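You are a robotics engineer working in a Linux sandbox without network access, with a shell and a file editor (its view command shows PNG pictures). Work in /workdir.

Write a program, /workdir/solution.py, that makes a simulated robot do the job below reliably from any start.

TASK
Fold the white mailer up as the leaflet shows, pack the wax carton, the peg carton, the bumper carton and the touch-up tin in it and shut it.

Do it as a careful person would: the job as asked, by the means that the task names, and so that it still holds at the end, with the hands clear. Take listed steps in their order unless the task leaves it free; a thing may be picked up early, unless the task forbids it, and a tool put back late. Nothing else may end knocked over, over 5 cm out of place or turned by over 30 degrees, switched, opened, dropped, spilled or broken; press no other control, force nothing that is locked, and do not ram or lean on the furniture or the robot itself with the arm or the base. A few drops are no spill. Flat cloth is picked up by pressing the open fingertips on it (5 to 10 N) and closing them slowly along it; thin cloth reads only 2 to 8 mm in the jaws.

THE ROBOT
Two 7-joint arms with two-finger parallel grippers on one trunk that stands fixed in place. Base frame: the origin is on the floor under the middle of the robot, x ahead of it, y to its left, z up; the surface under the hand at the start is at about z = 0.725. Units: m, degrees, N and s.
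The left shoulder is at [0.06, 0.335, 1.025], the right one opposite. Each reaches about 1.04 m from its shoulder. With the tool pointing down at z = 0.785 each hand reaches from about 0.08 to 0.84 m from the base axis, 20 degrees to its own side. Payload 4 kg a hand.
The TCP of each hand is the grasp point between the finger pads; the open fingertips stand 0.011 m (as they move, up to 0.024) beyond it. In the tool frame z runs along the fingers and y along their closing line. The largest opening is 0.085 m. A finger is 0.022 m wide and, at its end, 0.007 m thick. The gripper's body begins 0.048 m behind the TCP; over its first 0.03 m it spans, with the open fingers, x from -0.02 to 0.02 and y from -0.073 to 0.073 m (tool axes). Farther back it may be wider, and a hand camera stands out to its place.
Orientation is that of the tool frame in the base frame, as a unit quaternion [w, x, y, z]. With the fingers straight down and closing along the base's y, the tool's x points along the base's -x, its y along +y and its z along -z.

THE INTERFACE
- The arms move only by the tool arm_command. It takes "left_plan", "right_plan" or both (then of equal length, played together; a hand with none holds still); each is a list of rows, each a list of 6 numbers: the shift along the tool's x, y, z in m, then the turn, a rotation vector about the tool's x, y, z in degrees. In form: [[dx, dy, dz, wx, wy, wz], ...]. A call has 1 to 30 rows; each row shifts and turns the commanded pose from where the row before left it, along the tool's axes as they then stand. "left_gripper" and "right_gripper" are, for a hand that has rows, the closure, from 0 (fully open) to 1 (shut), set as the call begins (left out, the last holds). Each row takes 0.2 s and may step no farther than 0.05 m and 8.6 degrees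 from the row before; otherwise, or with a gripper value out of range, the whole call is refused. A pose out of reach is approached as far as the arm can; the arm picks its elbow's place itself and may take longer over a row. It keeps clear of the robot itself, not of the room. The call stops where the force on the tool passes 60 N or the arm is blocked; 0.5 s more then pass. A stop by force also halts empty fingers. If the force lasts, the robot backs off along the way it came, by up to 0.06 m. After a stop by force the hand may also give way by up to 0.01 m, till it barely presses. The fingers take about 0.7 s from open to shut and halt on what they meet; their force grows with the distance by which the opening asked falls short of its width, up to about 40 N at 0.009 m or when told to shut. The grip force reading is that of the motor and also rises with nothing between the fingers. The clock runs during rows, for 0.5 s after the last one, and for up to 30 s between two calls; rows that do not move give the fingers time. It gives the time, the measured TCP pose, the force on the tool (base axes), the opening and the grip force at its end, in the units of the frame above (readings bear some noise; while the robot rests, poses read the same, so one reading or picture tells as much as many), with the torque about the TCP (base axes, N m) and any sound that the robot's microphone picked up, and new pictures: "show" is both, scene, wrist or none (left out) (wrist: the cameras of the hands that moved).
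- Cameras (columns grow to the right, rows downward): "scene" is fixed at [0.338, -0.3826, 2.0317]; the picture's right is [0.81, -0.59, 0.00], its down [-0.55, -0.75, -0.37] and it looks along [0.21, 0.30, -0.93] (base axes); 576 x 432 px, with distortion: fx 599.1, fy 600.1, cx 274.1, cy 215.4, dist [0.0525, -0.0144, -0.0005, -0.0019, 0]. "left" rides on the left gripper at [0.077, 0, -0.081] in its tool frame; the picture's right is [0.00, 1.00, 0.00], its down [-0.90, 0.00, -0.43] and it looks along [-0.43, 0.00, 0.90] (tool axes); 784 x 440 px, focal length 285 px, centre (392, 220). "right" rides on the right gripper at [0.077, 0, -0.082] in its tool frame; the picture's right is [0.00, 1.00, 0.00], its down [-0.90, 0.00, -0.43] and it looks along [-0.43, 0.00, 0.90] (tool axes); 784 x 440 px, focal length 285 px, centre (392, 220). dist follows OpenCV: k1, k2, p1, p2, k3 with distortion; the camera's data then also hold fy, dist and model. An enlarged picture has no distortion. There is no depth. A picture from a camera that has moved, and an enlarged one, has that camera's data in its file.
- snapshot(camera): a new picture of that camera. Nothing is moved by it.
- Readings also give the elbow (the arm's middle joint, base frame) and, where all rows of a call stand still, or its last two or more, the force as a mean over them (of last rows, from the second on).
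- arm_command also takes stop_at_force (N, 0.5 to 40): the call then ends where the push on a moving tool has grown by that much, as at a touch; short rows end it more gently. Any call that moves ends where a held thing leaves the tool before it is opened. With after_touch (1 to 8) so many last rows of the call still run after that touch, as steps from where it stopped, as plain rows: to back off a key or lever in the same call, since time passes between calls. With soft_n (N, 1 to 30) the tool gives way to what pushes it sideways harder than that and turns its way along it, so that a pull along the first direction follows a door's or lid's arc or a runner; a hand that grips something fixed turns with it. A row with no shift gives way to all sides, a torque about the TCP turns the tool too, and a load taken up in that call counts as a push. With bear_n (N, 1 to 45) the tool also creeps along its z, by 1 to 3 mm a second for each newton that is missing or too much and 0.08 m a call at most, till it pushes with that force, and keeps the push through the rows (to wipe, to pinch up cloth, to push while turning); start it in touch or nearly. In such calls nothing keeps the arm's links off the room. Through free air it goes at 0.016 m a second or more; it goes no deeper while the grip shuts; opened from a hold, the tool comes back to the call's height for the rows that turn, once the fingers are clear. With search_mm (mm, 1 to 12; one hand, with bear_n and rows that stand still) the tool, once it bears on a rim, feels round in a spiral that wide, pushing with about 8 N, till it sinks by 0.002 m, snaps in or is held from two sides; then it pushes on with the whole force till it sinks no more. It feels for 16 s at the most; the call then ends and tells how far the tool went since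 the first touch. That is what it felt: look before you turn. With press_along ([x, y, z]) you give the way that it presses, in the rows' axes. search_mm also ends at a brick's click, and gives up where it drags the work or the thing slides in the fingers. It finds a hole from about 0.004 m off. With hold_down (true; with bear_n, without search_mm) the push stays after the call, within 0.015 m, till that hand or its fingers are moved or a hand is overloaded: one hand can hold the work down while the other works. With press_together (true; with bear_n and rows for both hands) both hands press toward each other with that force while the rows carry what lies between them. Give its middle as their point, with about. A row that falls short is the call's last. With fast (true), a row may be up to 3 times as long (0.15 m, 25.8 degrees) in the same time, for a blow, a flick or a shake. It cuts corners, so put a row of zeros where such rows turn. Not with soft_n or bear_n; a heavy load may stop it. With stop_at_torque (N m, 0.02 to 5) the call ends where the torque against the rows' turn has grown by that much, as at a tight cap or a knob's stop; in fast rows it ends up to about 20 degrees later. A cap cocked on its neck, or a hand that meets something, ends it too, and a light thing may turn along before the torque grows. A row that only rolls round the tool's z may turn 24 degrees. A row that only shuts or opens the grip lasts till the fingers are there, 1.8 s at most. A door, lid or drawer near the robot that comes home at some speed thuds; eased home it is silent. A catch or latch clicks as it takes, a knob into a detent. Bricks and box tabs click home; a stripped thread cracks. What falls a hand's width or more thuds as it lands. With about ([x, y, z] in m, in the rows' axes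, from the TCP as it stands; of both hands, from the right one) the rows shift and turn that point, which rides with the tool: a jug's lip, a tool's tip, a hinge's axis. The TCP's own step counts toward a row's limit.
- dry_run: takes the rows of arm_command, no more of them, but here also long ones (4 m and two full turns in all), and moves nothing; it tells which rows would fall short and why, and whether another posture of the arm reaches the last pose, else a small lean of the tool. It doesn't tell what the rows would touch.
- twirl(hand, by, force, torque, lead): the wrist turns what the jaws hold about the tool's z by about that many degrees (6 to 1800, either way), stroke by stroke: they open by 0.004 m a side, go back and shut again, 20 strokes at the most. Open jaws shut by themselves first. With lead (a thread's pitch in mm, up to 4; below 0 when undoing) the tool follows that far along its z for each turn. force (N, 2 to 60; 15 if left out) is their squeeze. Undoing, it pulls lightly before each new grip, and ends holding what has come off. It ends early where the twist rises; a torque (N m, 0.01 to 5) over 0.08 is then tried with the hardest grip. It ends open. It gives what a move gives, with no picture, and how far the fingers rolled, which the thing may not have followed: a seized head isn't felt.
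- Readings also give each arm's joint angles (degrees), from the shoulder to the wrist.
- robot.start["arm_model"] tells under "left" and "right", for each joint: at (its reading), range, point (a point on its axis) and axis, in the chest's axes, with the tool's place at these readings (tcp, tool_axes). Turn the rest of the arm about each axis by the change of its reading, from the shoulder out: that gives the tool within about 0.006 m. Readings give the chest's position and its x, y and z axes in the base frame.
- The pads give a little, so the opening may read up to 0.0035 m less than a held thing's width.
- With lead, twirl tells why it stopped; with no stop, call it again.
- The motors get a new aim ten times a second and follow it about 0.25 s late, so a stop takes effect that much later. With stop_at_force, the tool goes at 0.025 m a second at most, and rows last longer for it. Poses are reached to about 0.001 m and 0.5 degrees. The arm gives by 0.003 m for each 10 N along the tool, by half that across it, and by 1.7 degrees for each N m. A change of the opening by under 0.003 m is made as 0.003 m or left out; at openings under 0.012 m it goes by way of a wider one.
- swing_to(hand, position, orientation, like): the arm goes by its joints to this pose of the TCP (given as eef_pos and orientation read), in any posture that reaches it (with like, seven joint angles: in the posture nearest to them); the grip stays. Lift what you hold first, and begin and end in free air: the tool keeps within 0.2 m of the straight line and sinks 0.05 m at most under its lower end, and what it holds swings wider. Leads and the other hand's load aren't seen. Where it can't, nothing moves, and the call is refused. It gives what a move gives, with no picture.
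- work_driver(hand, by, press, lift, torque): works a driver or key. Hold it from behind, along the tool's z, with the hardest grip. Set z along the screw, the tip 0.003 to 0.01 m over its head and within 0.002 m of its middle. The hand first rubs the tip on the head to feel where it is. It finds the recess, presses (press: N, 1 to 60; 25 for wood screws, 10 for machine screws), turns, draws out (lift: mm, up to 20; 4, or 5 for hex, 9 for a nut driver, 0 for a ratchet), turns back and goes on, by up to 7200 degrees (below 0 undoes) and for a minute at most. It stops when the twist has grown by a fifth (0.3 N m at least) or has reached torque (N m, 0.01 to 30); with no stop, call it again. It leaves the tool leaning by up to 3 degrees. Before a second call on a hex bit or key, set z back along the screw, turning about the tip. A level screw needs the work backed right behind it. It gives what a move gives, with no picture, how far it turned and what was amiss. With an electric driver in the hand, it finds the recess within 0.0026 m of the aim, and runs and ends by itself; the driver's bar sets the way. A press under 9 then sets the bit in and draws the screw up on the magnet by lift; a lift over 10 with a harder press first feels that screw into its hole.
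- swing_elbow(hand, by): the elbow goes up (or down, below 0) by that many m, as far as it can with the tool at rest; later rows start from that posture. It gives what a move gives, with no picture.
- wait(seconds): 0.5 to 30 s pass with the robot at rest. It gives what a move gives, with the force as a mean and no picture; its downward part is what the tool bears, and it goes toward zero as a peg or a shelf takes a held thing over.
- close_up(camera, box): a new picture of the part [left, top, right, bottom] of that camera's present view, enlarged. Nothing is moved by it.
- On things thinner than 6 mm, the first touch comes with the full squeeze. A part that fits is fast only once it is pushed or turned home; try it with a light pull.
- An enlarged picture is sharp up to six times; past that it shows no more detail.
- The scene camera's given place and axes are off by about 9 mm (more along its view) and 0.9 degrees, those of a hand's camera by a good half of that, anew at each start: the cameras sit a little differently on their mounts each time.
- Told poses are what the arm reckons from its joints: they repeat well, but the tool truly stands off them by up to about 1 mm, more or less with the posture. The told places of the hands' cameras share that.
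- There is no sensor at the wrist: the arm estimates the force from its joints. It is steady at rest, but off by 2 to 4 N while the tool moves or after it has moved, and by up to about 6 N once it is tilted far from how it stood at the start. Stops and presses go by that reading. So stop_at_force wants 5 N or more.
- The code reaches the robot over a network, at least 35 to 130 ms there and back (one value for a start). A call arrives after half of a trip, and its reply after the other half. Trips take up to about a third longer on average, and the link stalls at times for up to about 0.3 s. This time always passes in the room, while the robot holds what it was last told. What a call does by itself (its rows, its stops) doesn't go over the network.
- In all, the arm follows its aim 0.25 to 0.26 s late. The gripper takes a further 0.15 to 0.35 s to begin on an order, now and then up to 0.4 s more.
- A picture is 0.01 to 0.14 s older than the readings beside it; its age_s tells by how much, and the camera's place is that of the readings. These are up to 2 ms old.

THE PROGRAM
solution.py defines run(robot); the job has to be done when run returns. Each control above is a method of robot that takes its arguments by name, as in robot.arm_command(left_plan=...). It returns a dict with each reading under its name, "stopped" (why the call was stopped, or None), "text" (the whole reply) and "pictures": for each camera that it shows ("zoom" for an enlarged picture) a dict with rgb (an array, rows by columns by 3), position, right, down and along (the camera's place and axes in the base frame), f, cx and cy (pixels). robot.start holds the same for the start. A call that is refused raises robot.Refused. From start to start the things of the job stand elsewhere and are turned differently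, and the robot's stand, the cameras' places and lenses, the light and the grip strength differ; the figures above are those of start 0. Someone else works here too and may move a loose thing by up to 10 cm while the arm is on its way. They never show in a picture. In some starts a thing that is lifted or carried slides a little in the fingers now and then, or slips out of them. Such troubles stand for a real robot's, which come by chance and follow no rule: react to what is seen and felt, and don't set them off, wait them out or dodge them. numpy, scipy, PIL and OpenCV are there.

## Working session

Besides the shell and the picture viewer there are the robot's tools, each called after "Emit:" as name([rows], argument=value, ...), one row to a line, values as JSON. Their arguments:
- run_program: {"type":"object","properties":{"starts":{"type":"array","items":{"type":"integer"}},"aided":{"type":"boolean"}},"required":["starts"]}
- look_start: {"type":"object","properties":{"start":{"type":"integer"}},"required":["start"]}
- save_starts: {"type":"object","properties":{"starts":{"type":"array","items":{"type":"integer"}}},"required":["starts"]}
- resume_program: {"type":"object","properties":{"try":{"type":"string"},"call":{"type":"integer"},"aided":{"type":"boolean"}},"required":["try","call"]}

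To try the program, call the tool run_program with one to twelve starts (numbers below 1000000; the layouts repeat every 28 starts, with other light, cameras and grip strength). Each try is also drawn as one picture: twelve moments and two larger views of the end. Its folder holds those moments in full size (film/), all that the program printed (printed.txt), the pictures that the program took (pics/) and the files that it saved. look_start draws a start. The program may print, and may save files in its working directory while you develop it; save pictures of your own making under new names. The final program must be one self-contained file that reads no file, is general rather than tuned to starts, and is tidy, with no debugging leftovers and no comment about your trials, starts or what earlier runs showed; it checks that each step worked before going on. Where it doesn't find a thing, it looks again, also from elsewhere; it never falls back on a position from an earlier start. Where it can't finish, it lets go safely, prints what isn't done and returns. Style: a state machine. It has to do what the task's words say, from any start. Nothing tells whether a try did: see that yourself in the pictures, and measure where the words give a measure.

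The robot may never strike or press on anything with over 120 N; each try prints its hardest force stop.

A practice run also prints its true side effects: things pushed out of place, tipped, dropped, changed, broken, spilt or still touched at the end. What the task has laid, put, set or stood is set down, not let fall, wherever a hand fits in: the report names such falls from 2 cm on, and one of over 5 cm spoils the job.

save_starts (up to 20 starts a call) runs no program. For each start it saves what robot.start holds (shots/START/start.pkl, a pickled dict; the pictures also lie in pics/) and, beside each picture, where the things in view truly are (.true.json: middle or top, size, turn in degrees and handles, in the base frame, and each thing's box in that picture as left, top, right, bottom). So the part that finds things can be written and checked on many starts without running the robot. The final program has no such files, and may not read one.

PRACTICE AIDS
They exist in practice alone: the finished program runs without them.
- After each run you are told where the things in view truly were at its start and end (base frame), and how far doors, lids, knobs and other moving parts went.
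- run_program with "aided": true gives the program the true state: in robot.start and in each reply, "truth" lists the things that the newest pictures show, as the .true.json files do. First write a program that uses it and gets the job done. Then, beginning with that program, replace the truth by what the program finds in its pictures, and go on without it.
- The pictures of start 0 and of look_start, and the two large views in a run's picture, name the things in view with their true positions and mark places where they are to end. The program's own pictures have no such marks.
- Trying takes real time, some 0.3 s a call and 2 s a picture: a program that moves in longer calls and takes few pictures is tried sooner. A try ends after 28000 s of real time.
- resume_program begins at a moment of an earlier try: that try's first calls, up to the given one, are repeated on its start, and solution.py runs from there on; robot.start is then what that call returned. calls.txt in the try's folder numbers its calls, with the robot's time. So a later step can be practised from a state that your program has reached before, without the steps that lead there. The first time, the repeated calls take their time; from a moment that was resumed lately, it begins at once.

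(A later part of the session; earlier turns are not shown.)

```bash
cd /workdir/dev; cat core.py model.py
```

```text
"""Fold the white mailer, pack the four things in it and shut it.  Lengths are in mm, angles in degrees."""
import collections
import math
import re
import numpy as np
import cv2
from scipy.spatial.transform import Rotation

HANDS = ('left', 'right')
HAND_OF = {-1: 'left', 1: 'right'}
SHOULDER = {'left': (60, 335), 'right': (60, -335)}
TABLE = 725.0
OPEN = 85.2


# ---------------------------------------------------------------- poses

def sin(a):
    return math.sin(math.radians(a))


def cos(a):
    return math.cos(math.radians(a))


def unit(v):
    v = np.asarray(v, float)
    return v / np.linalg.norm(v)


def spin(vector):
    """Rotation matrix of a rotation vector."""
    return cv2.Rodrigues(np.radians(np.asarray(vector, float)))[0]


def spin_of(R):
    """Rotation vector of a rotation matrix."""
    return np.degrees(Rotation.from_matrix(R).as_rotvec())


def pose(p=(0, 0, 0), R=np.eye(3)):
    T = np.eye(4)
    T[:3, :3], T[:3, 3] = R, p
    return T


def apply(T, points):
    return np.asarray(points, float) @ T[:3, :3].T + T[:3, 3]


def shifted(T, by):
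    return pose(by) @ T


def backed(T, by):
    """The tool pose T drawn back along its fingers."""
    return T @ pose((0, 0, -by))


def axes(z, x):
    """Tool axes with the fingers along z and the camera's side as near to x as can be."""
    z = unit(z)
    x = unit(np.asarray(x, float) - z * (z @ np.asarray(x, float)))
    return np.column_stack([x, np.cross(z, x), z])


def heading(azimuth):
    return np.array([cos(azimuth), sin(azimuth), 0.0])


def leaning(tilt, toward, camera):
    """Axes of a hand that stands upright with its camera toward one azimuth and then leans toward another."""
    return spin(tilt * heading(toward + 90)) @ axes((0, 0, -1), heading(camera))


def placed(R, point, part):
    """Tool pose with axes R that has `part` (tool frame) at `point`."""
    return pose(np.asarray(point, float) - R @ np.asarray(part, float), R)


def mirrored(T, side):
    """A tool pose made for the mailer's right side (1), for either side."""
    return T if side > 0 else np.diag([-1., 1, 1, 1]) @ T @ np.diag([1., -1, 1, 1])


def row(A, B):
    return np.r_[A[:3, :3].T @ (B[:3, 3] - A[:3, 3]), spin_of(A[:3, :3].T @ B[:3, :3])]


def blend(A, B, share):
    r = row(A, B) * share
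    return A @ pose(r[:3], spin(r[3:]))


def tip_reach(width):
    """How far the fingertips stand beyond the TCP at an opening."""
    return math.sqrt(57.5 ** 2 - (width / 2 - 5.6) ** 2) - 33.5


# ---------------------------------------------------------------- the arms

UPRIGHT = axes((0, 0, -1), (-1, 0, 0))


class Trouble(Exception):
    """A step did not go as it should."""


class GiveUp(Exception):
    """A step has been tried too often."""


class Arms:
    """Both arms, moved through lists of tool poses in the base frame."""

    def __init__(self, robot):
        self.robot = robot
        self.reading = robot.start
        self.aim = {hand: self.pose(hand) for hand in HANDS}
        self.heard = ''

    def pose(self, hand):
        w, x, y, z = self.reading[hand + '_orientation']
        return pose(np.array(self.reading[hand + '_eef_pos']) * 1000, Rotation.from_quat([x, y, z, w]).as_matrix())

    def width(self, hand):
        return self.reading[hand + '_grip_width'] * 1000

    def force(self, hand):
        return np.array(self.reading[hand + '_ft_force'])

    def follow(self, paths, step=40, turn=8, widths=None, rest=0, **options):
        """Take each hand of `paths` through its poses; both hands keep in step."""
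        ways = {hand: [self.aim[hand]] for hand in paths}
        for i in range(max(map(len, paths.values()))):
            legs = {hand: (ways[hand][-1], path[min(i, len(path) - 1)]) for hand, path in paths.items()}
            sizes = [np.linalg.norm(row(*leg).reshape(2, 3), axis=1) / (step, turn) for leg in legs.values()]
            count = max(1, math.ceil(np.max(sizes) - 1e-6))
            for hand, leg in legs.items():
                ways[hand] += [blend(*leg, (j + 1) / count) for j in range(count)]
        for way in ways.values():
            way += [way[-1]] * rest
        grips = {hand + '_gripper': float(np.clip(1 - width / OPEN, 0, 1)) for hand, width in (widths or {}).items()}
        done = 0
        while done < len(way) - 1:
            parts = {hand: [self.aim[hand]] + way[done + 1:done + 31] for hand, way in ways.items()}
            plans = {hand + '_plan': [(row(A, B) * [.001, .001, .001, 1, 1, 1]).tolist() for A, B in zip(part, part[1:])]
                     for hand, part in parts.items()}
            self.reading = self.robot.arm_command(**plans, **grips, **options)
            short = re.search(r'out of reach.*', self.reading['text'])
            grips, stopped = {}, self.reading['stopped'] or short and short.group()
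            self.heard += self.reading.get('heard') or ''
            if not stopped:
                self.aim.update({hand: part[-1] for hand, part in parts.items()})
                done += 30
                continue
            idle = {hand: [T] for hand, T in self.aim.items() if hand not in paths}
            self.aim = {hand: self.pose(hand) for hand in HANDS}
            log('STOP', stopped[:80])
            if idle:
                self.follow(idle, step=12)
            if 'left the tool' not in stopped:
                raise Trouble(stopped)
            rows = int(re.search(r'row (\d+)', stopped).group(1))
            rest = {hand: way[min(done + rows, len(way) - 1):] for hand, way in ways.items()}
            self.follow(rest, min(step + 1, 49), min(turn + .4, 8.55), **options)
            return

    def move(self, hand, *path, width=None, **options):
        self.follow({hand: path}, widths=None if width is None else {hand: width}, **options)

    def travel(self, goals, **options):
        """Go through free air, turning each hand the way round that its wrist allows."""
        ends = {hand: (self.tilt_and_yaw(hand, self.aim[hand]), self.tilt_and_yaw(hand, T)) for hand, T in goals.items()}
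        count = max(math.ceil(max(np.linalg.norm(goals[hand][:3, 3] - self.aim[hand][:3, 3]) / 45,
                                  (abs(b[3] - a[3]) + np.linalg.norm(b[:3] - a[:3])) / 8.4, 1))
                    for hand, (a, b) in ends.items())
        paths = {hand: [] for hand in goals}
        for hand, (a, b) in ends.items():
            start, goal = self.aim[hand][:3, 3], goals[hand][:3, 3]
            for share in np.arange(1, count + 1) / count:
                turn = a + (b - a) * share
                paths[hand].append(pose(start + (goal - start) * share, spin(turn[:3]) @ spin((0, 0, turn[3])) @ UPRIGHT))
        self.follow(paths, step=49, turn=8.5, **options)
        for hand in goals:
            miss = np.linalg.norm(row(self.aim[hand], self.pose(hand)).reshape(2, 3), axis=1)
            if miss[0] > 2.2: log('MISS', hand, miss)
            if miss[0] > 6 or miss[1] > 2.5:
                self.aim[hand] = self.pose(hand)
                raise Trouble(f'the {hand} hand did not reach its place')
            self.aim[hand] = shifted(self.aim[hand], (self.pose(hand) - self.aim[hand])[:3, 3] / 2)

    def unwind(self):
        """Bring both arms to the posture that `travel` counts on: elbows out, wrists wound the same way."""
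        for hand in sorted(HANDS, key=lambda hand: abs(self.aim[hand][1, 3])):
            T = pose((450, SHOULDER[hand][1] * .8, 1050), UPRIGHT)
            self.reading = self.robot.swing_to(hand=hand, position=(T[:3, 3] / 1000).tolist(), orientation=[0, 0, 1, 0],
                                               like=[-15, 20, -40, 90, 15, 75, 150])
            self.aim[hand] = self.pose(hand) if self.reading['stopped'] else T

    @staticmethod
    def tilt_and_yaw(hand, T):
        z = T[:3, 2]
        across = np.cross((0, 0, -1), z)
        size = np.linalg.norm(across)
        tilt = across / max(size, 1e-9) * math.degrees(math.atan2(size, -z[2]))
        level = spin(-tilt) @ T[:3, :3] @ UPRIGHT.T
        least = -35 if hand == 'left' else -325
        return np.r_[tilt, (math.degrees(math.atan2(level[1, 0], level[0, 0])) - least) % 360 + least]


# ---------------------------------------------------------------- the mailer

def box(x0, x1, y0, y1):
    return [(x0, y0), (x1, y0), (x1, y1), (x0, y1)]


def the_panels():
    """Each panel of the flat blank as (parent, point on its hinge, hinge's direction, outline); x is to the right, y toward the lid."""
    panels = {'base': (None, None, None, box(-108.3, 108.3, -66.6, 66.4)),
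              'front wall': ('base', (0, -66.6), (-1, 0), box(-105, 105, -135, -66.6)),
              'back wall': ('base', (0, 66.4), (1, 0), box(-105, 105, 66.4, 134.3)),
              'lid': ('back wall', (0, 134.3), (1, 0), box(-97, 97, 134.3, 264)),
              'tuck flap': ('lid', (0, 264), (1, 0), [(-93, 264), (93, 264), (93, 304.5), (86.5, 320), (71, 326.5),
                                                      (-71, 326.5), (-86.5, 320), (-93, 304.5)])}
    for side, name in HAND_OF.items():
        for part, parent, hinge, outline in (
                ('front ear', 'front wall', 105, [(105, -133), (143, -131), (168.5, -117), (168.5, -70), (105, -70)]),
                ('back ear', 'back wall', 105, [(105, 70), (168.5, 70), (168.5, 117), (143, 131), (105, 133)]),
                ('lid wing', 'lid', 97, [(97, 137), (120, 142), (135, 155), (156.6, 193), (156.6, 239), (97, 258)]),
                ('outer wall', 'base', 108.3, box(108.3, 176.3, -68.3, 68.3)),
                ('wall top', f'{name} outer wall', 176.3, box(176.3, 183, -64.3, 64.3)),
                ('inner wall', f'{name} wall top', 183, [(183, -64.3), (250, -61), (250, 61), (183, 64.3)])):
            panels[f'{name} {part}'] = parent, (side * hinge, 0), (0, -side), [(side * x, y) for x, y in outline[::side]]
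    return panels


PANELS = the_panels()


def panel_frames(M, folds):
    frames = {'base': M}
    for name, (parent, point, axis, _) in PANELS.items():
        if parent:
            frames[name] = frames[parent] @ placed(spin(np.r_[axis, 0] * folds[name]), (*point, 1.5), (*point, 1.5))
    return frames
```

```bash
cd /workdir/dev; cat see.py ev0.py ev1.py ds.py
```

```text
# ---------------------------------------------------------------- pictures

def grown(mask, by):
    return cv2.dilate(mask.astype(np.uint8), cv2.getStructuringElement(cv2.MORPH_ELLIPSE, (2 * by + 1,) * 2)) > 0


def sampled(image, pixels):
    """The image's values at an array of pixel places, 0 outside the picture."""
    places = np.asarray(pixels, np.float32)
    values = cv2.remap(image, places.reshape(len(places), -1, 2), None, cv2.INTER_LINEAR)
    return values.reshape(places.shape[:-1] + image.shape[2:])


def table_grid(xs, ys, height=0):
    return np.stack([*np.meshgrid(xs, ys, indexing='ij'), np.full((len(xs), len(ys)), TABLE + height)], -1)


class View:
    """A hand camera's picture.  `mount` is how far the camera sits off its told place; all its views share that array."""

    def __init__(self, picture, mount):
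        self.rgb, self.mount = picture['rgb'].astype(np.float32), mount
        self.told = pose(np.array(picture['position']) * 1000, np.column_stack([picture[k] for k in ('right', 'down', 'along')]))
        self.focus, self.middle = picture['f'], (picture['cx'] - .5, picture['cy'] - .5)
        self.clear = np.ones(self.rgb.shape[:2], np.float32)

    @property
    def camera(self):
        return self.told @ pose(self.mount[:3], spin(self.mount[3:]))

    def pixels(self, points):
        camera = self.camera
        seen = (points - camera[:3, 3]) @ camera[:3, :3]
        return seen[..., :2] / np.maximum(seen[..., 2:], 1) * self.focus + self.middle

    def find_card(self):
        """The card is neutral and the wood is warm: `card` is 1 on card, -1 on colour and 0 where it is too dark to tell."""
        red, _, blue = cv2.split(self.rgb)
        tint = (red - blue) / (red + blue + 8)
        table = sampled(tint, self.pixels(table_grid(range(440, 860, 8), range(-330, 330, 8))))
        table = table[table != 0]
        neutral = np.median(table[table < np.percentile(table, 85) - .11])
        self.warmth = red - blue - neutral * (red + blue + 8)
        self.card = np.clip((.09 - abs(cv2.GaussianBlur(tint, (0, 0), .6) - neutral)) / .04, -1, 1)
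        light = red + blue
        self.card *= np.clip(light / np.median(light[self.card > .9]) * 5 - 1, 0, 1)
        return self


# ---------------------------------------------------------------- the mailer in pictures

FOLDS = [name for name in PANELS if name != 'base' and 'wall top' not in name]
CORNERS = [np.array([(x, y, 1.5) for x, y in panel[3]]) for panel in PANELS.values()]


def shape_frames(shape):
    """The panels' frames of a shape (x, y, yaw, FOLDS); a side's two top creases share the fold of its inner wall."""
    folds = dict(zip(FOLDS, shape[3:]))
    for side in HANDS:
        folds[side + ' wall top'] = folds[side + ' inner wall'] = folds[side + ' inner wall'] / 2
    return np.array(list(panel_frames(pose((*shape[:2], TABLE), spin((0, 0, shape[2]))), folds).values()))


def silhouette(view, frames, zoom=1):
    mask = np.zeros(np.multiply(view.clear.shape, zoom), np.uint8)
    corners = view.pixels(np.vstack([apply(F, points) for F, points in zip(frames, CORNERS)]))
    corners = np.int32(np.clip((corners + .5) * zoom - .5, -9000, 9000) * 16)
    for outline in np.split(corners, np.cumsum([len(points) for points in CORNERS[:-1]])):
        cv2.fillConvexPoly(mask, outline, 1, shift=4)
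    return mask


def rim_points():
    """Points round every panel: the panel's number, the point, the rim's direction and whether it is cut or a crease."""
    rim = []
    for number, corners in enumerate(CORNERS):
        for a, b in zip(corners, np.roll(corners, -1, 0)):
            count = round(np.linalg.norm(b - a) / 6)
            for share in (np.arange(count) + .5) / max(count, 1):
                point = a + (b - a) * share
                shared = sum(cv2.pointPolygonTest(np.float32(other[:, :2]), point[:2], True) > -.5 for other in CORNERS)
                rim.append((number, point, unit(b - a), shared < 2))
    return [np.array(column) for column in zip(*rim)]


RIM_PANEL, RIM, RIM_WAY, RIM_CUT = rim_points()


def rim_in_room(frames, camera):
    """The rim of the white faces as a camera sees it: a cut edge is brown, so there it lies on the nearer face."""
    F = frames[RIM_PANEL]
    points = np.einsum('nij,nj->ni', F[:, :3, :3], RIM) + F[:, :3, 3]
    facing = np.clip(np.einsum('ni,ni->n', F[:, :3, 2], camera[:3, 3] - points) / 20, -1, 1)
    return points + (1.5 * facing * RIM_CUT)[:, None] * F[:, :3, 2]


def find_rim(view, frames, reach):
    """Where the silhouette's rim is in a picture: the rim points found, their outward directions and how far out they are."""
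    F = frames[RIM_PANEL]
    middle = np.einsum('nij,nj->ni', F[:, :3, :3], RIM) + F[:, :3, 3]
    at = view.pixels(middle)
    way = view.pixels(middle + np.einsum('nij,nj->ni', F[:, :3, :3], RIM_WAY)) - at
    out = way[:, ::-1] * (1, -1) / (np.linalg.norm(way, axis=1, keepdims=True) + 1e-9)
    mask = silhouette(view, frames, 3)
    covered = lambda by: sampled(mask, (at + out * by + .5) * 3 - .5) > 0
    out[covered(2)] *= -1
    on_rim = covered(-1) & covered(-2.5) & ~covered(.8) & ~covered(2) & ~covered(3.5)
    steps = np.arange(-reach - 2, reach + 2.1, .5)
    line = at[:, None] + out[:, None] * steps[:, None]
    card, warmth = sampled(view.card, line), sampled(view.warmth, line)
    drop = card[:, :-6] - card[:, 6:]
    edge = drop.argmax(1)
    rise = np.maximum(np.diff(warmth), 0) ** 2 * (abs(np.arange(len(steps) - 1) - edge[:, None] - 2.5) < 4)
    found = on_rim & (drop.max(1) > 1.3) & (sampled(view.clear, line).min(1) > .9) & (rise.sum(1) > 0)
    place = rise[found] @ (steps[1:] - .25) / rise[found].sum(1)
    crease = 1.5 * view.focus / np.linalg.norm(middle - view.camera[:3, 3], axis=1) * ~RIM_CUT
    return found, out[found], (at * out).sum(1)[found] + place - crease[found], found.sum() / max(1, (on_rim & (sampled(view.clear, at) > .9)).sum())


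def fit_rim(views, shape, spread, mounts=(), reaches=(4, 4, 2, 2, 2)):
    """Move a shape, each number by about its `spread`, and the cameras' mounts too, till its rim lies on the pictured one."""
    values = np.concatenate([shape, *mounts])
    usual = np.concatenate([shape, *np.zeros_like(mounts)])
    spread = np.concatenate([spread, *[(6, 6, 8, .7, .7, .7)] * len(mounts)])
    free = np.flatnonzero(spread)

    def use(values):
        for mount, part in zip(mounts, values[len(shape):].reshape(-1, 6)):
            mount[:] = part
        return shape_frames(values[:len(shape)])

    def misses(values):
        frames = use(values)
        return np.concatenate([(view.pixels(rim_in_room(frames, view.camera)[found]) * out).sum(1) - place
                               for view, (found, out, place, _) in zip(views, rims)])

    for reach in reaches:
        frames = use(values)
        rims = [find_rim(view, frames, reach) for view in views]
        miss = misses(values)
        slopes = np.array([misses(values + .05 * step) - miss for step in np.eye(len(values))[free]]).T / .05
        off, change = (values - usual)[free] / spread[free], np.zeros(len(free))
        for _ in range(4):
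            weight = .5 / (1 + ((miss + slopes @ change) / (reach / 4)) ** 2)
            change = -np.linalg.solve(slopes.T * weight @ slopes + np.diag(spread[free] ** -2.), slopes.T * weight @ miss + off / spread[free])
        values[free] += change
    miss = misses(values)
    DBG.update(rims=rims, miss=miss)
    return values[:len(shape)], np.mean([rim[3] for rim in rims]) * np.mean(abs(miss) < 1) if len(miss) else 0


def locate(views, shape, yaws, reach):
    """Search the table for a shape of known folds, by its silhouette cast on the table's plane."""
    best, cell = (-np.inf, shape), 4
    xs, ys = (np.arange(-900, 900, cell) + middle for middle in shape[:2])
    grid = table_grid(xs, ys)
    maps = [sampled(view.card * view.clear, view.pixels(grid)) for view in views]
    cut = slice(reach // cell, -(reach // cell))
    for yaw in yaws:
        frames = shape_frames(np.r_[shape[:2], yaw, shape[3:]])
        score = 0
        for view, cast in zip(views, maps):
            mask = sampled(silhouette(view, frames), view.pixels(grid[cut, cut])) > 0
            score = score + cv2.matchTemplate(cast, np.float32(2 * mask) - grown(mask, 3), cv2.TM_CCORR)
        shift = np.array(np.unravel_index(score.argmax(), score.shape)) * cell - reach
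        if score.max() > best[0]:
            best = score.max(), np.r_[shape[:2] + shift, yaw, shape[3:]]
    return best[1]
DBG={}
import pickle,glob,os,sys,numpy as np,cv2,math
def load(files):
    g={}; exec(compile(''.join(open('/workdir/dev/'+f).read() for f in files),'sol','exec'),g); g.update(log=lambda *a:0,rep=lambda *a:0,OPT={}); return g
def run(n): return pickle.load(open(f'/tmp/ds/{n}.pk','rb'))
NAMES=sorted(os.path.basename(p)[:-3] for p in glob.glob('/tmp/ds/*.pk'))
def truth_folds(e): return {k[13:]:t['now'] for k,t in e['truth'].items() if 'now' in t}
def truth_pose(e):
    m=e['truth']['white mailer']; return m['centre'][0]*1000,m['centre'][1]*1000,m['yaw']
from ev0 import *
import time,collections
g=load(['core.py','model.py','see.py']); globals().update({k:v for k,v in g.items() if not k.startswith('__')})
np.set_printoptions(precision=1,suppress=True,linewidth=170)
def draw(views,shape,out='/tmp/a.png',cols=2,z=2,box=(200,0,600,330)):
    ims=[];fr=shape_frames(shape)
    for v in views:
        x0,y0,x1,y1=box; im=cv2.resize(np.uint8(v.rgb*(.6+.4*v.clear[...,None]))[y0:y1,x0:x1],None,fx=z,fy=z,interpolation=cv2.INTER_CUBIC).copy()
        f,o,p,_=find_rim(v,fr,2); px=v.pixels(rim_in_room(fr,v.camera))
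        for q,ok in zip(px,f): cv2.circle(im,tuple(np.int32(((q-(x0,y0)+.5)*z-.5)*8)),8 if ok else 4,(0,255,0) if ok else (255,0,0),-1,shift=3)
        ims.append(im)
    cv2.imwrite(out,np.vstack([np.hstack(ims[i:i+cols]) for i in range(0,len(ims),cols)])[...,::-1])
def exact_pose(e):
    # flat blank: fit the pose to all listed parts' middles
    x,y,w=truth_pose(e); A=[(0,0)];B=[(x,y)]
    for k,t in e['truth'].items():
        if k[13:] in MID: A.append(MID[k[13:]]); B.append(np.array(t['centre'][:2])*1000)
    A,B=np.array(A),np.array(B); a,b=A-A.mean(0),B-B.mean(0); w=math.degrees(math.atan2((a[:,0]*b[:,1]-a[:,1]*b[:,0]).sum(),(a*b).sum()))
    return np.r_[B.mean(0)-spin((0,0,w))[:2,:2]@A.mean(0),w]
def mids():
    S=collections.defaultdict(list)
    for n in NAMES:
        e=run(n)[0]; x,y,w=truth_pose(e)
        for k,t in e['truth'].items():
            if 'now' in t: S[k[13:]].append((np.array(t['centre'][:2])*1000-(x,y))@spin((0,0,w))[:2,:2])
    return {k:np.mean(v,0) for k,v in S.items()}
MID={k:(np.min(P[3],0)+np.max(P[3],0))/2 for k,P in PANELS.items() if 'wall' in k or k=='lid'}
if __name__=='__main__':
    if 'mid' in sys.argv:
        for k,v in mids().items(): print(k,v,MID.get(k),end=' | ')
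    for n in NAMES:
        E=run(n); t0=time.time(); mounts={h:np.zeros(6) for h in HANDS}
        V=[View(p,mounts[p['hand']]).find_card() for p in E[0]['pics']]
        s=locate(V[:2],np.r_[600.,0,0,np.zeros(14)],range(-180,180,4),240); t1=time.time(); s0=s.copy()
        sp=np.r_[30,30,10,np.zeros(14)]
        s,q=fit_rim(V,s,sp,list(mounts.values()),(14,12,8,6,4,2,2,2))
        T=exact_pose(E[0]); d=s[:3]-T
        print(n,'coarse',s0[:3]-T,'fine %.1f %.1f %.2f q%.2f rms%.2f n%d'%(*d,q,DBG['miss'].std(),len(DBG['miss'])),*mounts.values(),'%.1fs %.1fs'%(t1-t0,time.time()-t1))
    draw(V,s,box=(100,0,700,330),z=1,cols=2)
"""Collect the recorded pictures of aided runs into /tmp/ds/RUN.pk: a list of events (tag, t, pictures, truth)."""
import sys,pickle,os
from dat import *
os.makedirs('/tmp/ds',exist_ok=True)
def events(R):
    E=[]
    for r in R:
        tag={'after':'look','side':'look'}.get(r['tag'],r['tag'])
        if r['tag']=='after' or not E or E[-1]['tag']!=tag or tag.startswith('find'): E.append(dict(tag=tag,t=r['t'],pics=[],truth={}))
        E[-1]['truth'].update({t['name']:t for t in r['truth'] or []})
        if r['camera'] in('left','right') and r['pic']['rgb'] is not None: E[-1]['pics'].append(dict(r['pic'],hand=r['camera'],view=r['tag'],file=r['file'],tool=r['tool'][r['camera']],width=r['width'][r['camera']]))
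    return E
if __name__=='__main__':
    for n in sys.argv[1:]:
        R=sum((recs('/workdir/runs/'+k) for k in n.split('+')),[])
        if '+' in n:
            t0=recs('/workdir/runs/'+n.split('+')[1],False)[0]['t']; first=len(recs('/workdir/runs/'+n.split('+')[0],False))
            R=[r for i,r in enumerate(R) if i>=first or r['t']<t0]
        E=events(R); pickle.dump(E,open(f"/tmp/ds/{n.split('+')[0]}.pk",'wb')); print(n,len(E),' '.join(e['tag'][0]+str(len(e['pics'])) for e in E))
```

```bash
cd /workdir/dev; cat f1.py
```

```text
# ---------------------------------------------------------------- fingers on card

UP = np.array([0, 0, 1.])


def pressing(R, width, point, normal, finger=0):
    """Pose with axes R whose fingertips (or the one on side `finger` of the tool's y) rest on a face at `point`."""
    n = R.T @ normal
    middle, half = (finger * (width / 2 + 3.4), 3.4) if finger else (0, width / 2 + 6.8)
    return placed(R, point + normal * (11 * abs(n[0]) + half * abs(n[1])), (0, middle, tip_reach(width)))


def tip_at(R, point, width=0):
    return placed(R, point, (0, 0, tip_reach(width)))


def raised(T, by):
    return shifted(T, (0, 0, by))


class Edge:
    """A free edge of the flat blank, with poses in its frame: x inward, z up."""

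    def __init__(self, M, point, inward, width=32, swapped=False):
        self.frame, self.width, self.swapped = M @ pose((*point, 0), spin((0, 0, inward))), width, swapped

    def corners(self, a, b, tilt=0):
        """The leading corners of the two fingertips at (inward, up) a and b."""
        du, dz = np.subtract(a, b) if self.swapped else np.subtract(b, a)
        y = unit((du, -math.sqrt((self.width + 6.8) ** 2 - du ** 2 - dz ** 2), dz))
        z = np.array([sin(tilt), 0, -cos(tilt)])
        z = unit(z - y * (y @ z))
        middle = ((a[0] + b[0]) / 2, 0, (a[1] + b[1]) / 2)
        return self.frame @ placed(np.column_stack([np.cross(y, z), y, z]), middle, (11, 0, tip_reach(self.width)))

    def above(self, height=120):
        return self.corners((-9, height), (-9, height))

    def rocked(self, inward, tilt):
        return self.corners(*[(inward, .5 + 22 * sin(tilt))] * 2, tilt)

    def ramp(self, length, angle, tilt, bite):
        """The sides of the fingers carry the edge of a panel that is raised by `angle`."""
        reach = length - bite
        tip = (length - reach * cos(angle) - 1.5 * sin(angle) + 8 * sin(tilt),
               2.5 + reach * sin(angle) - 1.5 * cos(angle) - 8 * cos(tilt))
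        return self.corners(tip, tip, tilt)

    def face(self, hinge, angle, radius, tilt):
        """The fingertips on the outside of a panel that turns about the hinge (inward, up)."""
        normal = np.array([-sin(angle), 0, -cos(angle)])
        point = (hinge[0], 0, hinge[1]) + radius * np.array([-cos(angle), 0, sin(angle)]) + 1.5 * normal
        return self.frame @ pressing(leaning(tilt, 180, 0), self.width, point, normal)


def take_edge(arms, hand, edge, bite):
    """One fingertip lifts the edge by friction, the other slips under it, and the hand rocks in."""
    at = edge.corners
    arms.move(hand, at((-7, 4), (-11, 5)), rest=1)
    arms.move(hand, at((-7, -1.5), (-11, 1)), rest=1); rep('table')
    arms.move(hand, at((bite, -1.5), (bite - 4, 1)), step=4, turn=6, rest=1); rep('bite')
    arms.move(hand, at((bite, 5.5), (bite - 4, .5)), at((bite, 5.5), (bite, 0)), at((bite - 3, 5.5), (bite, 0)),
              at((bite - 2, 2.5), (bite, 2.5), 7), edge.rocked(bite + 1, 14), edge.rocked(bite + 3, 22), step=3, turn=4); rep('edge')


def pressed(hand, T, depth):
    """The aim that presses straight down at T: the arm's give makes the force, and it gives outward too."""
    return shifted(T, np.r_[unit(SHOULDER[hand] - T[:2, 3]) * .4, -1] * depth)


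def hold(arms, hand, T, depth=22):
    arms.move(hand, raised(T, 3), rest=1)
    arms.move(hand, T, pressed(hand, T, depth), step=6, rest=1); rep('held')


def let_go(arms, hand, T, height=150):
    arms.move(hand, T, raised(T, 10), raised(T, height), step=25)


def holder(M, side, point, tilt):
    """Shut fingers on the card at `point`, leaning toward their own side, the camera looking across."""
    return M @ mirrored(pressing(leaning(tilt, 0, 180), 0, np.array([*point, 3.]), UP), side)


def leave_wall(arms, hand, back=110):
    T = arms.pose(hand)
    arms.move(hand, T, step=8)
    arms.move(hand, T, width=42, rest=3)
    arms.move(hand, backed(T, back), step=25); rep('left')


# ---------------------------------------------------------------- front and back walls, ears

SHORT_RAMP = ((20, 28, 6), (25, 32, 6), (30, 35, 5), (40, 35, 5), (55, 35, 4))


def lid_frame(wall, lid=0):
    """Where the flat lid's points are once the back wall and the lid's own crease are folded."""
    hinge = lambda y, angle: pose((0, y, 1.5), spin((angle, 0, 0))) @ pose((0, -y, -1.5))
    return hinge(66.4, wall) @ hinge(134.3, lid)


def wing_grip(wall, lid, wing, push=0):
    """The right hand's grip on the lid's right wing at these three folds, pushed toward the lid's hinge."""
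    return (lid_frame(wall, lid) @ pose((97, 216 - push, 1.5), spin((0, -wing, 0)))
            @ pose((62, 2, 0), axes((-cos(10), -sin(10), 0), (0, 1, 0))))


def lift_wing(arms, M):
    """Bend the lid's right wing off the table, as a handle for the back wall."""
    edge, length = Edge(M, (156.6, 215), 180, 26, True), 59.6
    H = holder(M, -1, (55, 190), 30)
    arms.travel({'left': raised(H, 150), 'right': edge.above()}, widths={'left': 0, 'right': edge.width})
    hold(arms, 'left', H, 26)
    take_edge(arms, 'right', edge, 5)
    arms.move('right', *[edge.ramp(length, *k) for k in SHORT_RAMP], step=4, turn=4)
    arms.move('right', *[edge.face((length, 1.5), angle, radius, 30) for angle, radius in
                         ((60, 46), (70, 46), (80, 46), (92, 46), (92, 46), (70, 46), (45, 50), (45, 100))]); rep('wing')
    arms.move('right', raised(arms.aim['right'], 70))
    let_go(arms, 'left', H, 110)


def raise_back(arms, M, wing):
    """Swing the back wall well past upright by the lid's wing, so that it springs back to upright."""
    H = M @ pressing(leaning(25, -100, -90), 0, np.array([-50, -38, 3.]), UP)
    at = lambda *k: M @ wing_grip(*k)
    arms.travel({'left': raised(H, 60), 'right': backed(at(0, 0, wing), 50)}, widths={'left': 0, 'right': 50})
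    hold(arms, 'left', H)
    arms.move('right', at(0, 0, wing), step=15)
    arms.move('right', at(0, 0, wing), width=0, rest=3); rep('shut')
    keys = np.array([(0, 0, wing, 0), (10, 0, 52, 0), (60, -4, 28, 0), (80, -10, 18, 4), (100, -20, 10, 8),
                     (120, -32, 5, 10), (140, -48, 5, 12), (163, -67, 5, 17)])
    crank = lambda t: at(t, *[np.interp(t, keys[:, 0], keys[:, i]) for i in (1, 2, 3)])
    arms.move('right', *map(crank, range(5, 81, 5)), step=20); rep('80')
    for t in (100, 120, 140, 163):
        arms.move('right', *map(crank, (t - 12, t - 8, t - 4, t)), step=20, rest=1); rep(f'{t}')
    arms.move('left', pressed('left', H, 14), step=6)
    arms.move('right', *[at(*k) for k in np.linspace((160, -65, 5, 8), (100, -35, 10, 0), 10)], rest=1); rep('100')
    arms.move('right', *[at(*k) for k in np.linspace((100, -35, 10, 0), (98, 0, -20, 0), 6)], rest=1); rep('straight')
    arms.move('right', at(92, -10, -5), at(86, -17, 5))
    arms.move('right', at(86, -17, 5), width=60, rest=3)
    arms.move('right', backed(at(86, -17, 5), 70))
    arms.move('right', shifted(arms.aim['right'], M[:3, :3] @ (20, -150, 110)))
    let_go(arms, 'left', H, 110)


def raise_front(arms, M):
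    edge, length = Edge(M, (-45, -135), 90), 68.4
    H = M @ pressing(spin((6, 0, 0)) @ leaning(22, 0, -90), 0, np.array([65, 22, 3.]), UP)
    arms.travel({'right': raised(H, 110), 'left': edge.above()}, widths={'left': edge.width, 'right': 0})
    hold(arms, 'right', H)
    take_edge(arms, 'left', edge, 8)
    arms.move('left', *[edge.ramp(length, *k) for k in SHORT_RAMP], step=4, turn=4)
    arc = lambda angle: edge.face((length, 1.5), angle, 55, np.interp(angle, [60, 120], [35, 20]))
    arms.move('left', *map(arc, range(60, 176, 5)), rest=5); rep('peak')
    arms.move('left', *map(arc, range(160, 69, -10)), edge.face((length, 1.5), 55, 60, 30))
    arms.move('left', shifted(arms.aim['left'], M[:3, :3] @ (0, -30, 120)))
    let_go(arms, 'right', H, 110)


def ear_pose(M, side, end, angle):
    """The shut fingers low on the outside of an ear (end: -1 front, 1 back) that is folded by `angle`."""
    if angle < 0:
        point, normal = np.array([89 + 63 * cos(angle), end * (68.5 - 63 * sin(angle)), 13]), np.array([0., end, 0])
    else:
        normal = np.array([sin(angle), end * cos(angle), 0])
        point = np.array([105 + 47 * cos(angle), end * (67 - 47 * sin(angle)), 13]) + 1.5 * normal
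    forward = np.interp(angle, [10, 60], [0, 16]) if end > 0 else 0
    R = spin((forward, 0, 0)) @ leaning(np.interp(angle, [0, 40, 90, 150], [52, 50, 32, 5]), 0, -90)
    return M @ mirrored(pressing(R, 0, point, normal), side)


def fold_ears(arms, M, side, ends):
    hand, other = HAND_OF[side], HAND_OF[-side]
    H = holder(M, -side, (215, 0), 25)
    arms.travel({other: raised(H, 130), hand: shifted(ear_pose(M, side, -1, 0), M[:3, :3] @ (side * 90, 30, 130))},
                widths={hand: 0, other: 0})
    hold(arms, other, H, 16)
    for end in ends:
        at = lambda angle: ear_pose(M, side, end, angle)
        start = shifted(at(-50), M[:3, :3] @ (0, end * 16, 0))
        arms.travel({hand: shifted(start, M[:3, :3] @ (side * 70, 0, 30))})
        arms.move(hand, start, step=25)
        arms.move(hand, *map(at, range(-50, 161, 10)), step=15, rest=1); rep('peak')
        arms.move(hand, *map(at, range(150, 59, -15)), shifted(at(60), M[:3, :3] @ (side * 90, -end * 20, 40)))
    arms.move(hand, raised(arms.aim[hand], 90))
    let_go(arms, other, H, 130)


# ---------------------------------------------------------------- side walls

SIDE = 142.3
ROLL = [(90, 45, 24, 72), (100, 46, 18, 72), (110, 46, 13, 68), (120, 47, 9, 60), (130, 48, 5, 50),
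        (140, 51, 2, 43), (150, 55, 0, 37), (160, 57, -3, 29), (170, 57, -4, 19), (180, 57, -3, 9.3)]


def roll_pose(wall, roll, radius, tilt, width):
    """One fingertip on the inner wall, rolled over the outer wall's top; the other outside the outer wall."""
    way = lambda a: np.array([cos(a), 0, sin(a)])
    normal = way(wall + roll - 90)
    point = (108.3, 8, 1.5) + 68 * way(wall) + 6.7 * way(wall + roll / 2) + radius * way(wall + roll) + 1.5 * normal
    R = leaning(tilt, 0, -90)
    return pressing(R, width, point, normal, -1 if R[0, 1] > 0 else 1)


def side_edge(M, side):
    return Edge(M, (side * 250.6, 0), 90 + 90 * side)


def lift_side(arms, M, side):
    """Bend a side up to the ears and let it spring back half way."""
    hand, other, edge = HAND_OF[side], HAND_OF[-side], side_edge(M, side)
    H = holder(M, -side, (20, -5), 12)
    arms.travel({other: raised(H, 130), hand: edge.above(135)}, widths={other: 0, hand: edge.width})
    hold(arms, other, H)
    take_edge(arms, hand, edge, 5)
    arms.move(hand, *[edge.ramp(SIDE, *k) for k in
                      ((10, 20, 6), (14, 28, 5), (20, 35, 5), (30, 40, 5), (40, 45, 5), (50, 50, 6))], step=8, turn=5)
    face = lambda angle, radius=112: edge.face((SIDE, 1.5), angle, radius, 50)
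    arms.move(hand, *map(face, (60, 70, 80, 92)), step=12, rest=1); rep('90')
    arms.move(hand, face(75), face(55), face(35, 135), face(33, 170), raised(face(33, 170), 90))
    let_go(arms, other, H, 130)


def draw_upright(arms, M, end, lean, press):
    """The right hand grips a right ear and swings it about the crease of its wall, which leans outward by `lean`."""
    T = M @ tip_at(leaning(10, -90 * end, -90), (105.3, end * 30, 32))
    hinge = M @ pose((0, end * 66.5, 1.5))
    swung = lambda angle, down=0: raised(hinge @ pose(R=spin((end * angle, 0, 0))) @ np.linalg.inv(hinge) @ T, -down)
    arms.travel({'right': raised(swung(-lean), 90)}, widths={'right': 42})
    arms.move('right', swung(-lean), step=25, rest=1)
    arms.move('right', swung(-lean), width=0, rest=3); rep('ear')
    arms.move('right', swung(-lean / 2, 2), swung(4, 5), turn=4, rest=1); rep('swung')
    arms.move('right', swung(.5, press), rest=1); rep('upright')


def bend_side(arms, M, side):
    """Stand a half-raised side against the ears, crease its top and begin to roll it in."""
    hand, edge = HAND_OF[side], side_edge(M, side)
    face = lambda angle, radius, tilt=50: edge.face((SIDE, 1.5), angle, radius, tilt)
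    arms.move(hand, face(30, 175), face(32, 118), face(45, 112), face(60, 112), face(70, 118), face(80, 122), face(90, 124),
              step=15, rest=1); rep('90')
    top = lambda angle: edge.face((SIDE + 1, 69.5), angle, 56, np.interp(angle, [90, 200], [50, 25]))
    arms.move(hand, *map(top, range(100, 201, 10)), step=12, rest=1); rep('200')
    arms.move(hand, *map(top, range(180, 119, -20)), face(70, 120, 45), face(45, 150, 40))
    at = lambda *k: M @ mirrored(roll_pose(*k), side)
    arms.travel({hand: shifted(at(45, 55, 45, 28, 72), M[:3, :3] @ (side * 35, 0, 10))}, widths={hand: 72})
    arms.move(hand, *[at(*k, 45, 28, 72) for k in ((50, 58), (65, 62), (80, 66), (90, 72))], step=10, rest=1); rep('72')
    arms.move(hand, at(90, *ROLL[0]), at(90, *ROLL[1]), step=6, turn=5, rest=1)
    for k in ROLL[2:4]:
        arms.move(hand, at(90, *k), width=k[3], rest=1)
    rep('120')


def beside(M, side):
    return raised(side_edge(M, side).face((SIDE, 1.5), 30, 175, 50), 90)


def palm_pose(M, side, height):
    """The fingers astride a side wall, the palm over its top."""
    return M @ mirrored(tip_at(leaning(25, -90, -90), (105, 10, height), 10), side)


def seat_side(arms, M, side):
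    """Roll the inner wall down and press the wall's top till the tabs click into their slots."""
    hand = HAND_OF[side]
    for k in ROLL[4:]:
        arms.move(hand, M @ mirrored(roll_pose(90, *k), side), width=k[3], rest=2); rep(f'{k[0]}')
    arms.move(hand, palm_pose(M, side, 20), turn=6, rest=1); rep('leant')
    for height in (12, 4, -4, -12):
        arms.move(hand, palm_pose(M, side, height), step=4, rest=1); rep(f'palm {height}')


def grip_wall(arms, M, side, press=6):
    """Hold the box by a finished side wall."""
    hand = HAND_OF[side]
    T = M @ mirrored(tip_at(leaning(25, -90, -90), (105, -22, 42), 10), side)
    arms.travel({hand: backed(T, 80)}, widths={hand: 42})
    arms.move(hand, T, step=25, rest=1)
    arms.move(hand, T, width=0, rest=3)
    arms.move(hand, raised(T, -press), step=6, rest=1); rep('wall')


def roll_left(arms, M, back_lean):
    draw_upright(arms, M, 1, back_lean, 8)
    arms.travel({'left': beside(M, -1)}, widths={'left': 32})
    bend_side(arms, M, -1)
    seat_side(arms, M, -1)
    leave_wall(arms, 'right')
    leave_wall(arms, 'left')


def roll_right(arms, M):
    arms.travel({'right': beside(M, 1)}, widths={'right': 32})
    grip_wall(arms, M, -1, 14)
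    bend_side(arms, M, 1)
    seat_side(arms, M, 1)
    leave_wall(arms, 'right')
    leave_wall(arms, 'left')
```

```bash
cd /workdir/dev; cat f2.py p1.py
```

```text
# ---------------------------------------------------------------- the lid

def tuck_grip(side, lid, tuck, press=0):
    """A hand's grip on the tuck flap of the formed box, the camera toward its own side."""
    flap = lid_frame(90, lid) @ pose((42, 264 - press, 1.5), spin((tuck, 0, 0)))
    return mirrored(flap @ tip_at(axes((-sin(18), -cos(18), 0), (1, 0, 0)), (0, 20, 0)), side)


def take_tuck(arms, M, side, lid):
    """Hold the box by its other side, pinch the tuck flap and stand the lid upright."""
    hand = HAND_OF[side]
    at = lambda *k: M @ tuck_grip(side, *k)
    T = at(lid, -lid * .6)
    grip_wall(arms, M, -side)
    arms.travel({hand: backed(T, 85)}, widths={hand: 60})
    arms.move(hand, T, step=25, rest=1)
    arms.move(hand, T, width=0, rest=3); rep('pinched')
    arms.move(hand, at(lid / 2, -lid * .3), at(0, 0), step=15, rest=1)


def wing_pose(M, side, angle):
    """The shut fingers on the outside of a wing of the upright lid."""
    lid = lid_frame(90, 0)
    normal = lid[:3, :3] @ (sin(angle), 0, -cos(angle))
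    point = apply(lid, (97 + 46 * cos(angle), 215, 1.5 + 46 * sin(angle))) + 1.5 * normal
    R = spin((0, 0, np.interp(angle, [70, 160], [0, -28]))) @ leaning(50, 0, -90)
    return M @ mirrored(pressing(R, 0, point, normal), side)


def fold_wing(arms, M, side, lid, peak):
    hand, other = HAND_OF[side], HAND_OF[-side]
    take_tuck(arms, M, -side, lid)
    arms.move(other, M @ tuck_grip(-side, 0, 0, 8), step=8, rest=1); rep('upright')
    leave_wall(arms, hand)
    at = lambda angle: wing_pose(M, side, angle)
    outside = shifted(at(-20), M[:3, :3] @ (side * 50, 0, 25))
    arms.travel({hand: shifted(outside, M[:3, :3] @ (side * 30, -120, 30))}, widths={hand: 0})
    arms.move(hand, outside, *map(at, range(-20, 91, 10)), step=20, rest=1); rep('90')
    arms.move(hand, *map(at, np.linspace(100, peak, 9)), step=15, rest=2); rep('peak')
    arms.move(hand, *map(at, range(165, 74, -15)), shifted(at(75), M[:3, :3] @ (side * 70, -40, 80)))
    T = M @ tuck_grip(-side, -12, 4)
    arms.move(other, M @ tuck_grip(-side, 0, 0), T, step=12)
    arms.move(other, T, width=60, rest=3)
    arms.move(other, backed(T, 85), step=25)


def bend_tuck(arms, M, lid):
    at = lambda *k: M @ tuck_grip(-1, *k)
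    take_tuck(arms, M, -1, lid)
    arms.move('left', *[at(*k) for k in np.linspace((0, 0), (-45, 116), 16)], rest=2); rep('tuck')
    arms.move('left', *[at(*k) for k in np.linspace((-45, 116), (-12, 60), 8)], rest=1)
    arms.move('left', at(-12, 60), width=45, rest=3)
    arms.move('left', backed(at(-12, 60), 70))
    leave_wall(arms, 'right')


def lid_pose(lid, tuck, near, far):
    """One fingertip on the lid `near` its fold with the tuck flap, the other `far` down the flap; also their opening."""
    F = lid_frame(90, lid)
    a = apply(F, (0, 264 - near, 0))
    b = apply(F, (0, 264 + far * cos(tuck) + 1.5 * sin(tuck), 1.5 + far * sin(tuck) - 1.5 * cos(tuck)))
    width = np.linalg.norm(a - b)
    return tip_at(axes(np.cross(a - b, (1, 0, 0)), (-1, 0, 0)), (a + b) / 2, width), width


def hook_pose(lid, near, width, tilt=0):
    """The open hand with its far fingertip on the lid, `near` the fold with the tuck flap."""
    R = leaning(tilt, -90, 180)
    return placed(R, apply(lid_frame(90, lid), (0, 264 - near, 0)), (0, np.sign(R[1, 1]) * width / 2, tip_reach(width)))


def shut_lid(arms, M, lid):
    """Draw the lid down, bend the tuck flap in behind the front wall and press the lid home."""
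    H = M @ placed(leaning(26, 0, 0), (109.8, -30, 71), (-4, 0, tip_reach(0)))
    arms.travel({'right': shifted(H, M[:3, :3] @ (50, 0, 70))}, widths={'right': 0})
    arms.move('right', raised(H, 25))
    hold(arms, 'right', H, 14)
    hook = lambda angle: M @ hook_pose(angle, 20, 84)
    behind = min(lid, -5) - 10
    arms.travel({'left': raised(hook(behind), 120)}, widths={'left': 84})
    arms.move('left', hook(behind), step=25); rep('behind')
    arms.move('left', *map(hook, np.linspace(behind, 45, 14)), step=15, rest=1); rep('45')
    arms.move('left', M @ hook_pose(45, 26, 84, -26), rest=1)
    arms.move('left', M @ hook_pose(45, 28, 52, -26), width=52, rest=2); rep('over')
    for k in ((46, 60), (48, 78), (50, 97), (54, 116), (63, 116), (71, 110)):
        T, width = lid_pose(*k, 28, 30)
        arms.move('left', M @ T, width=width, rest=1); rep(f'{k[:2]} {width:.0f}')
    last = lambda angle: M @ hook_pose(angle, 32, 60, -6)
    arms.move('left', last(72), width=60, rest=1); rep('upright')
    arms.move('left', *map(last, (80, 86, 90)), step=8, rest=1); rep('down')
    arms.move('left', raised(last(90), -14), step=5, rest=2); rep('pressed')
    let_go(arms, 'left', last(90), 120)
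    let_go(arms, 'right', H, 100)


# ---------------------------------------------------------------- moving the blank and the four things

WORK = pose((503, 0, TABLE), spin((0, 0, -91)))


def yaw_of(T):
    return math.degrees(math.atan2(T[1, 0], T[0, 0]))


def offset(A, B):
    """How far apart two frames are, in mm and in degrees."""
    return np.linalg.norm(row(A, B).reshape(2, 3), axis=1)


def blank_way(M):
    """The frames that the flat blank goes through to the work place, turning about its middle."""
    turn = yaw_of(np.linalg.inv(M) @ WORK)
    start, goal = apply(M, (0, 90, 0)), apply(WORK, (0, 90, 0))
    count = math.ceil(max(abs(turn) / 2.5, np.linalg.norm(goal - start) / 8, 1))
    middle = lambda share: start + (goal - start) * share - (abs(turn) / 7 * sin(180 * share), 0, 0)
    return [placed(spin((0, 0, turn * share)) @ M[:3, :3], middle(share), (0, 90, 0)) for share in np.linspace(0, 1, count + 1)], turn


PRESS_POINTS = [(x * side, y) for side in (-1, 1) for x, y in
                ((215, 0), (140, 0), (135, -100), (135, 100), (125, 215), (50, 295), (50, -100))]


def slide_blank(arms, M):
    """Press both hands on the flat blank, far apart, and slide it toward the work place as far as one hold can turn it."""
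    way, turn = blank_way(M)
    way = way[:math.ceil((len(way) - 1) / max(1, math.ceil(abs(turn) / 48))) + 1]
    middle = way[len(way) // 2]
    points = [(*point, 3) for point in PRESS_POINTS if all(465 < apply(F, (*point, 3))[0] < 740 for F in way)]
    grips = {}
    for side, hand in HAND_OF.items():
        point = min(apply(middle, points), key=lambda point: side * point[1])
        grips[hand] = np.linalg.inv(middle) @ tip_at(spin((0, 0, -side * 40)) @ UPRIGHT, point)
    at = lambda frames, depth: {hand: [pressed(hand, F @ grip, depth) for F in frames] for hand, grip in grips.items()}
    arms.travel({hand: raised(M @ grip, 60) for hand, grip in grips.items()}, widths={hand: 0 for hand in HANDS})
    arms.follow(at([M], -3), rest=1)
    arms.follow(at([M], 10), step=5, rest=1); rep('on')
    arms.follow(at(way, 10), rest=1); rep('there')
    arms.follow(at(way[-1:], -1), step=1.3)
    arms.follow({hand: [raised(arms.aim[hand], 100)] for hand in HANDS})
    return way[-1]


class Item:
    """A thing to pack: its size, the side it lies on, where it is set down in the box and how far it is then slid."""

    def __init__(self, name, size, place, slide=0):
        self.name, self.size, self.place, self.slide = name, size, place, slide
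        self.round = size[0] == size[1]
        self.radius = size[0] / 2 if self.round else math.hypot(*size[:2]) / 2
        self.frame = None

    @property
    def side(self):
        return -1 if self.frame[1, 3] > 0 else 1


def the_items():
    return [Item('wax carton', (90, 40, 17), (-30, 4), -38), Item('peg carton', (70, 45, 20), (28, 4), 37.5),
            Item('bumper carton', (60, 50, 18), (-2.5, 29)), Item('touch-up tin', (50, 50, 25), (-2.5, -29))]


def reaches(hand, T):
    return np.linalg.norm(apply(T, (0, 0, -310)) - (*SHOULDER[hand], 1025)) < 722


def item_grip(width, turn, pitch, roll):
    """A grip in the item's frame (on the table, x along it), leaning about the closing line and across it."""
    R = spin((0, 0, turn)) @ spin((roll, 0, 0)) @ spin((0, pitch, 0)) @ axes((0, 0, -1), (1, 0, 0))
    return tip_at(R, (0, 0, 3.5 + 11 * abs(sin(pitch)) + (width / 2 + 6.8) * abs(sin(roll))), width)


def choose_grip(item):
    """The grip that the arm reaches with the least lean, as (width, turn, pitch, roll)."""
    hand = HAND_OF[item.side]
    turns = [(item.size[1], turn) for turn in (range(0, 360, 15) if item.round else (0, 180))]
    if not item.round and item.size[0] < 65:
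        turns += [(item.size[0], 90), (item.size[0], 270)]

    def cost(grip):
        T = item.frame @ item_grip(*grip)
        yaw = abs(Arms.tilt_and_yaw(hand, T)[3])
        return (abs(grip[2]) + 4 * abs(grip[3]) + 2 * (grip[0] - item.size[1]) + yaw / 60 + 5 * (yaw > 290)
                + 1000 * (not reaches(hand, raised(T, 80))))

    return min(((*turn, pitch, roll) for turn in turns for pitch in (8, 18, 28, 38, -18, -28, -38) for roll in (0, 5, -5, 9, -9)), key=cost)


def easy(item):
    """Whether the item can go into the box with the grip that it is taken with."""
    width, _, pitch, roll = choose_grip(item)
    return (width, pitch, roll) == (item.size[1], 8, 0)


def in_the_way(point, radius, M):
    """Whether a thing at `point` is where the blank will slide or the hands will work."""
    def near(F, boxes, margin):
        x, y, _ = apply(np.linalg.inv(F), point)
        return any(math.hypot(max(abs(x) - half, 0), max(low - y, y - high, 0)) < radius + margin for half, low, high in boxes)
    return (near(WORK, ((305, -150, 160), (235, 0, 330)), 0)
            or any(near(F, ((254, -69, 69), (169, -135, 260), (94, 0, 327)), 8) for F in blank_way(M)[0]))


def parking_place(item, items, M):
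    """The nearest free spot beside the work place."""
    spots = [np.array([x, -item.side * y, TABLE]) for x in range(510, 761, 15) for y in range(290, 451, 10)]
    free = [spot for spot in spots if not in_the_way(spot, item.radius + 8, M)
            and all(np.linalg.norm(spot - other.frame[:3, 3]) > item.radius + other.radius + 28 for other in items if other is not item)]
    if not free:
        raise Trouble(f'there is no room for the {item.name}')
    return min(free, key=lambda spot: np.linalg.norm(spot - item.frame[:3, 3]))


def set_down(arms, hand, T, width):
    arms.move(hand, raised(T, 10), step=20)
    arms.move(hand, T, step=4, rest=1); rep('down')
    arms.move(hand, T, width=width + 8, rest=3)
    arms.move(hand, raised(T, 35), step=15)


def slide_aside(arms, hand, M, item):
    """Push an item that lies in the box toward a side wall, where the open hand has no room."""
    way = np.sign(item.slide)
    start = item.place[0] - way * (item.size[1] / 2 + 11)
    at = lambda x, z: M @ tip_at(leaning(0, 0, -90), (start + x, item.place[1], z))
    arms.move(hand, at(-way * 12, 45), width=0, rest=3)
    arms.move(hand, at(-way * 12, 8), at(item.slide, 8), at(item.slide - way * 6, 8), step=10); rep('slid')
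```

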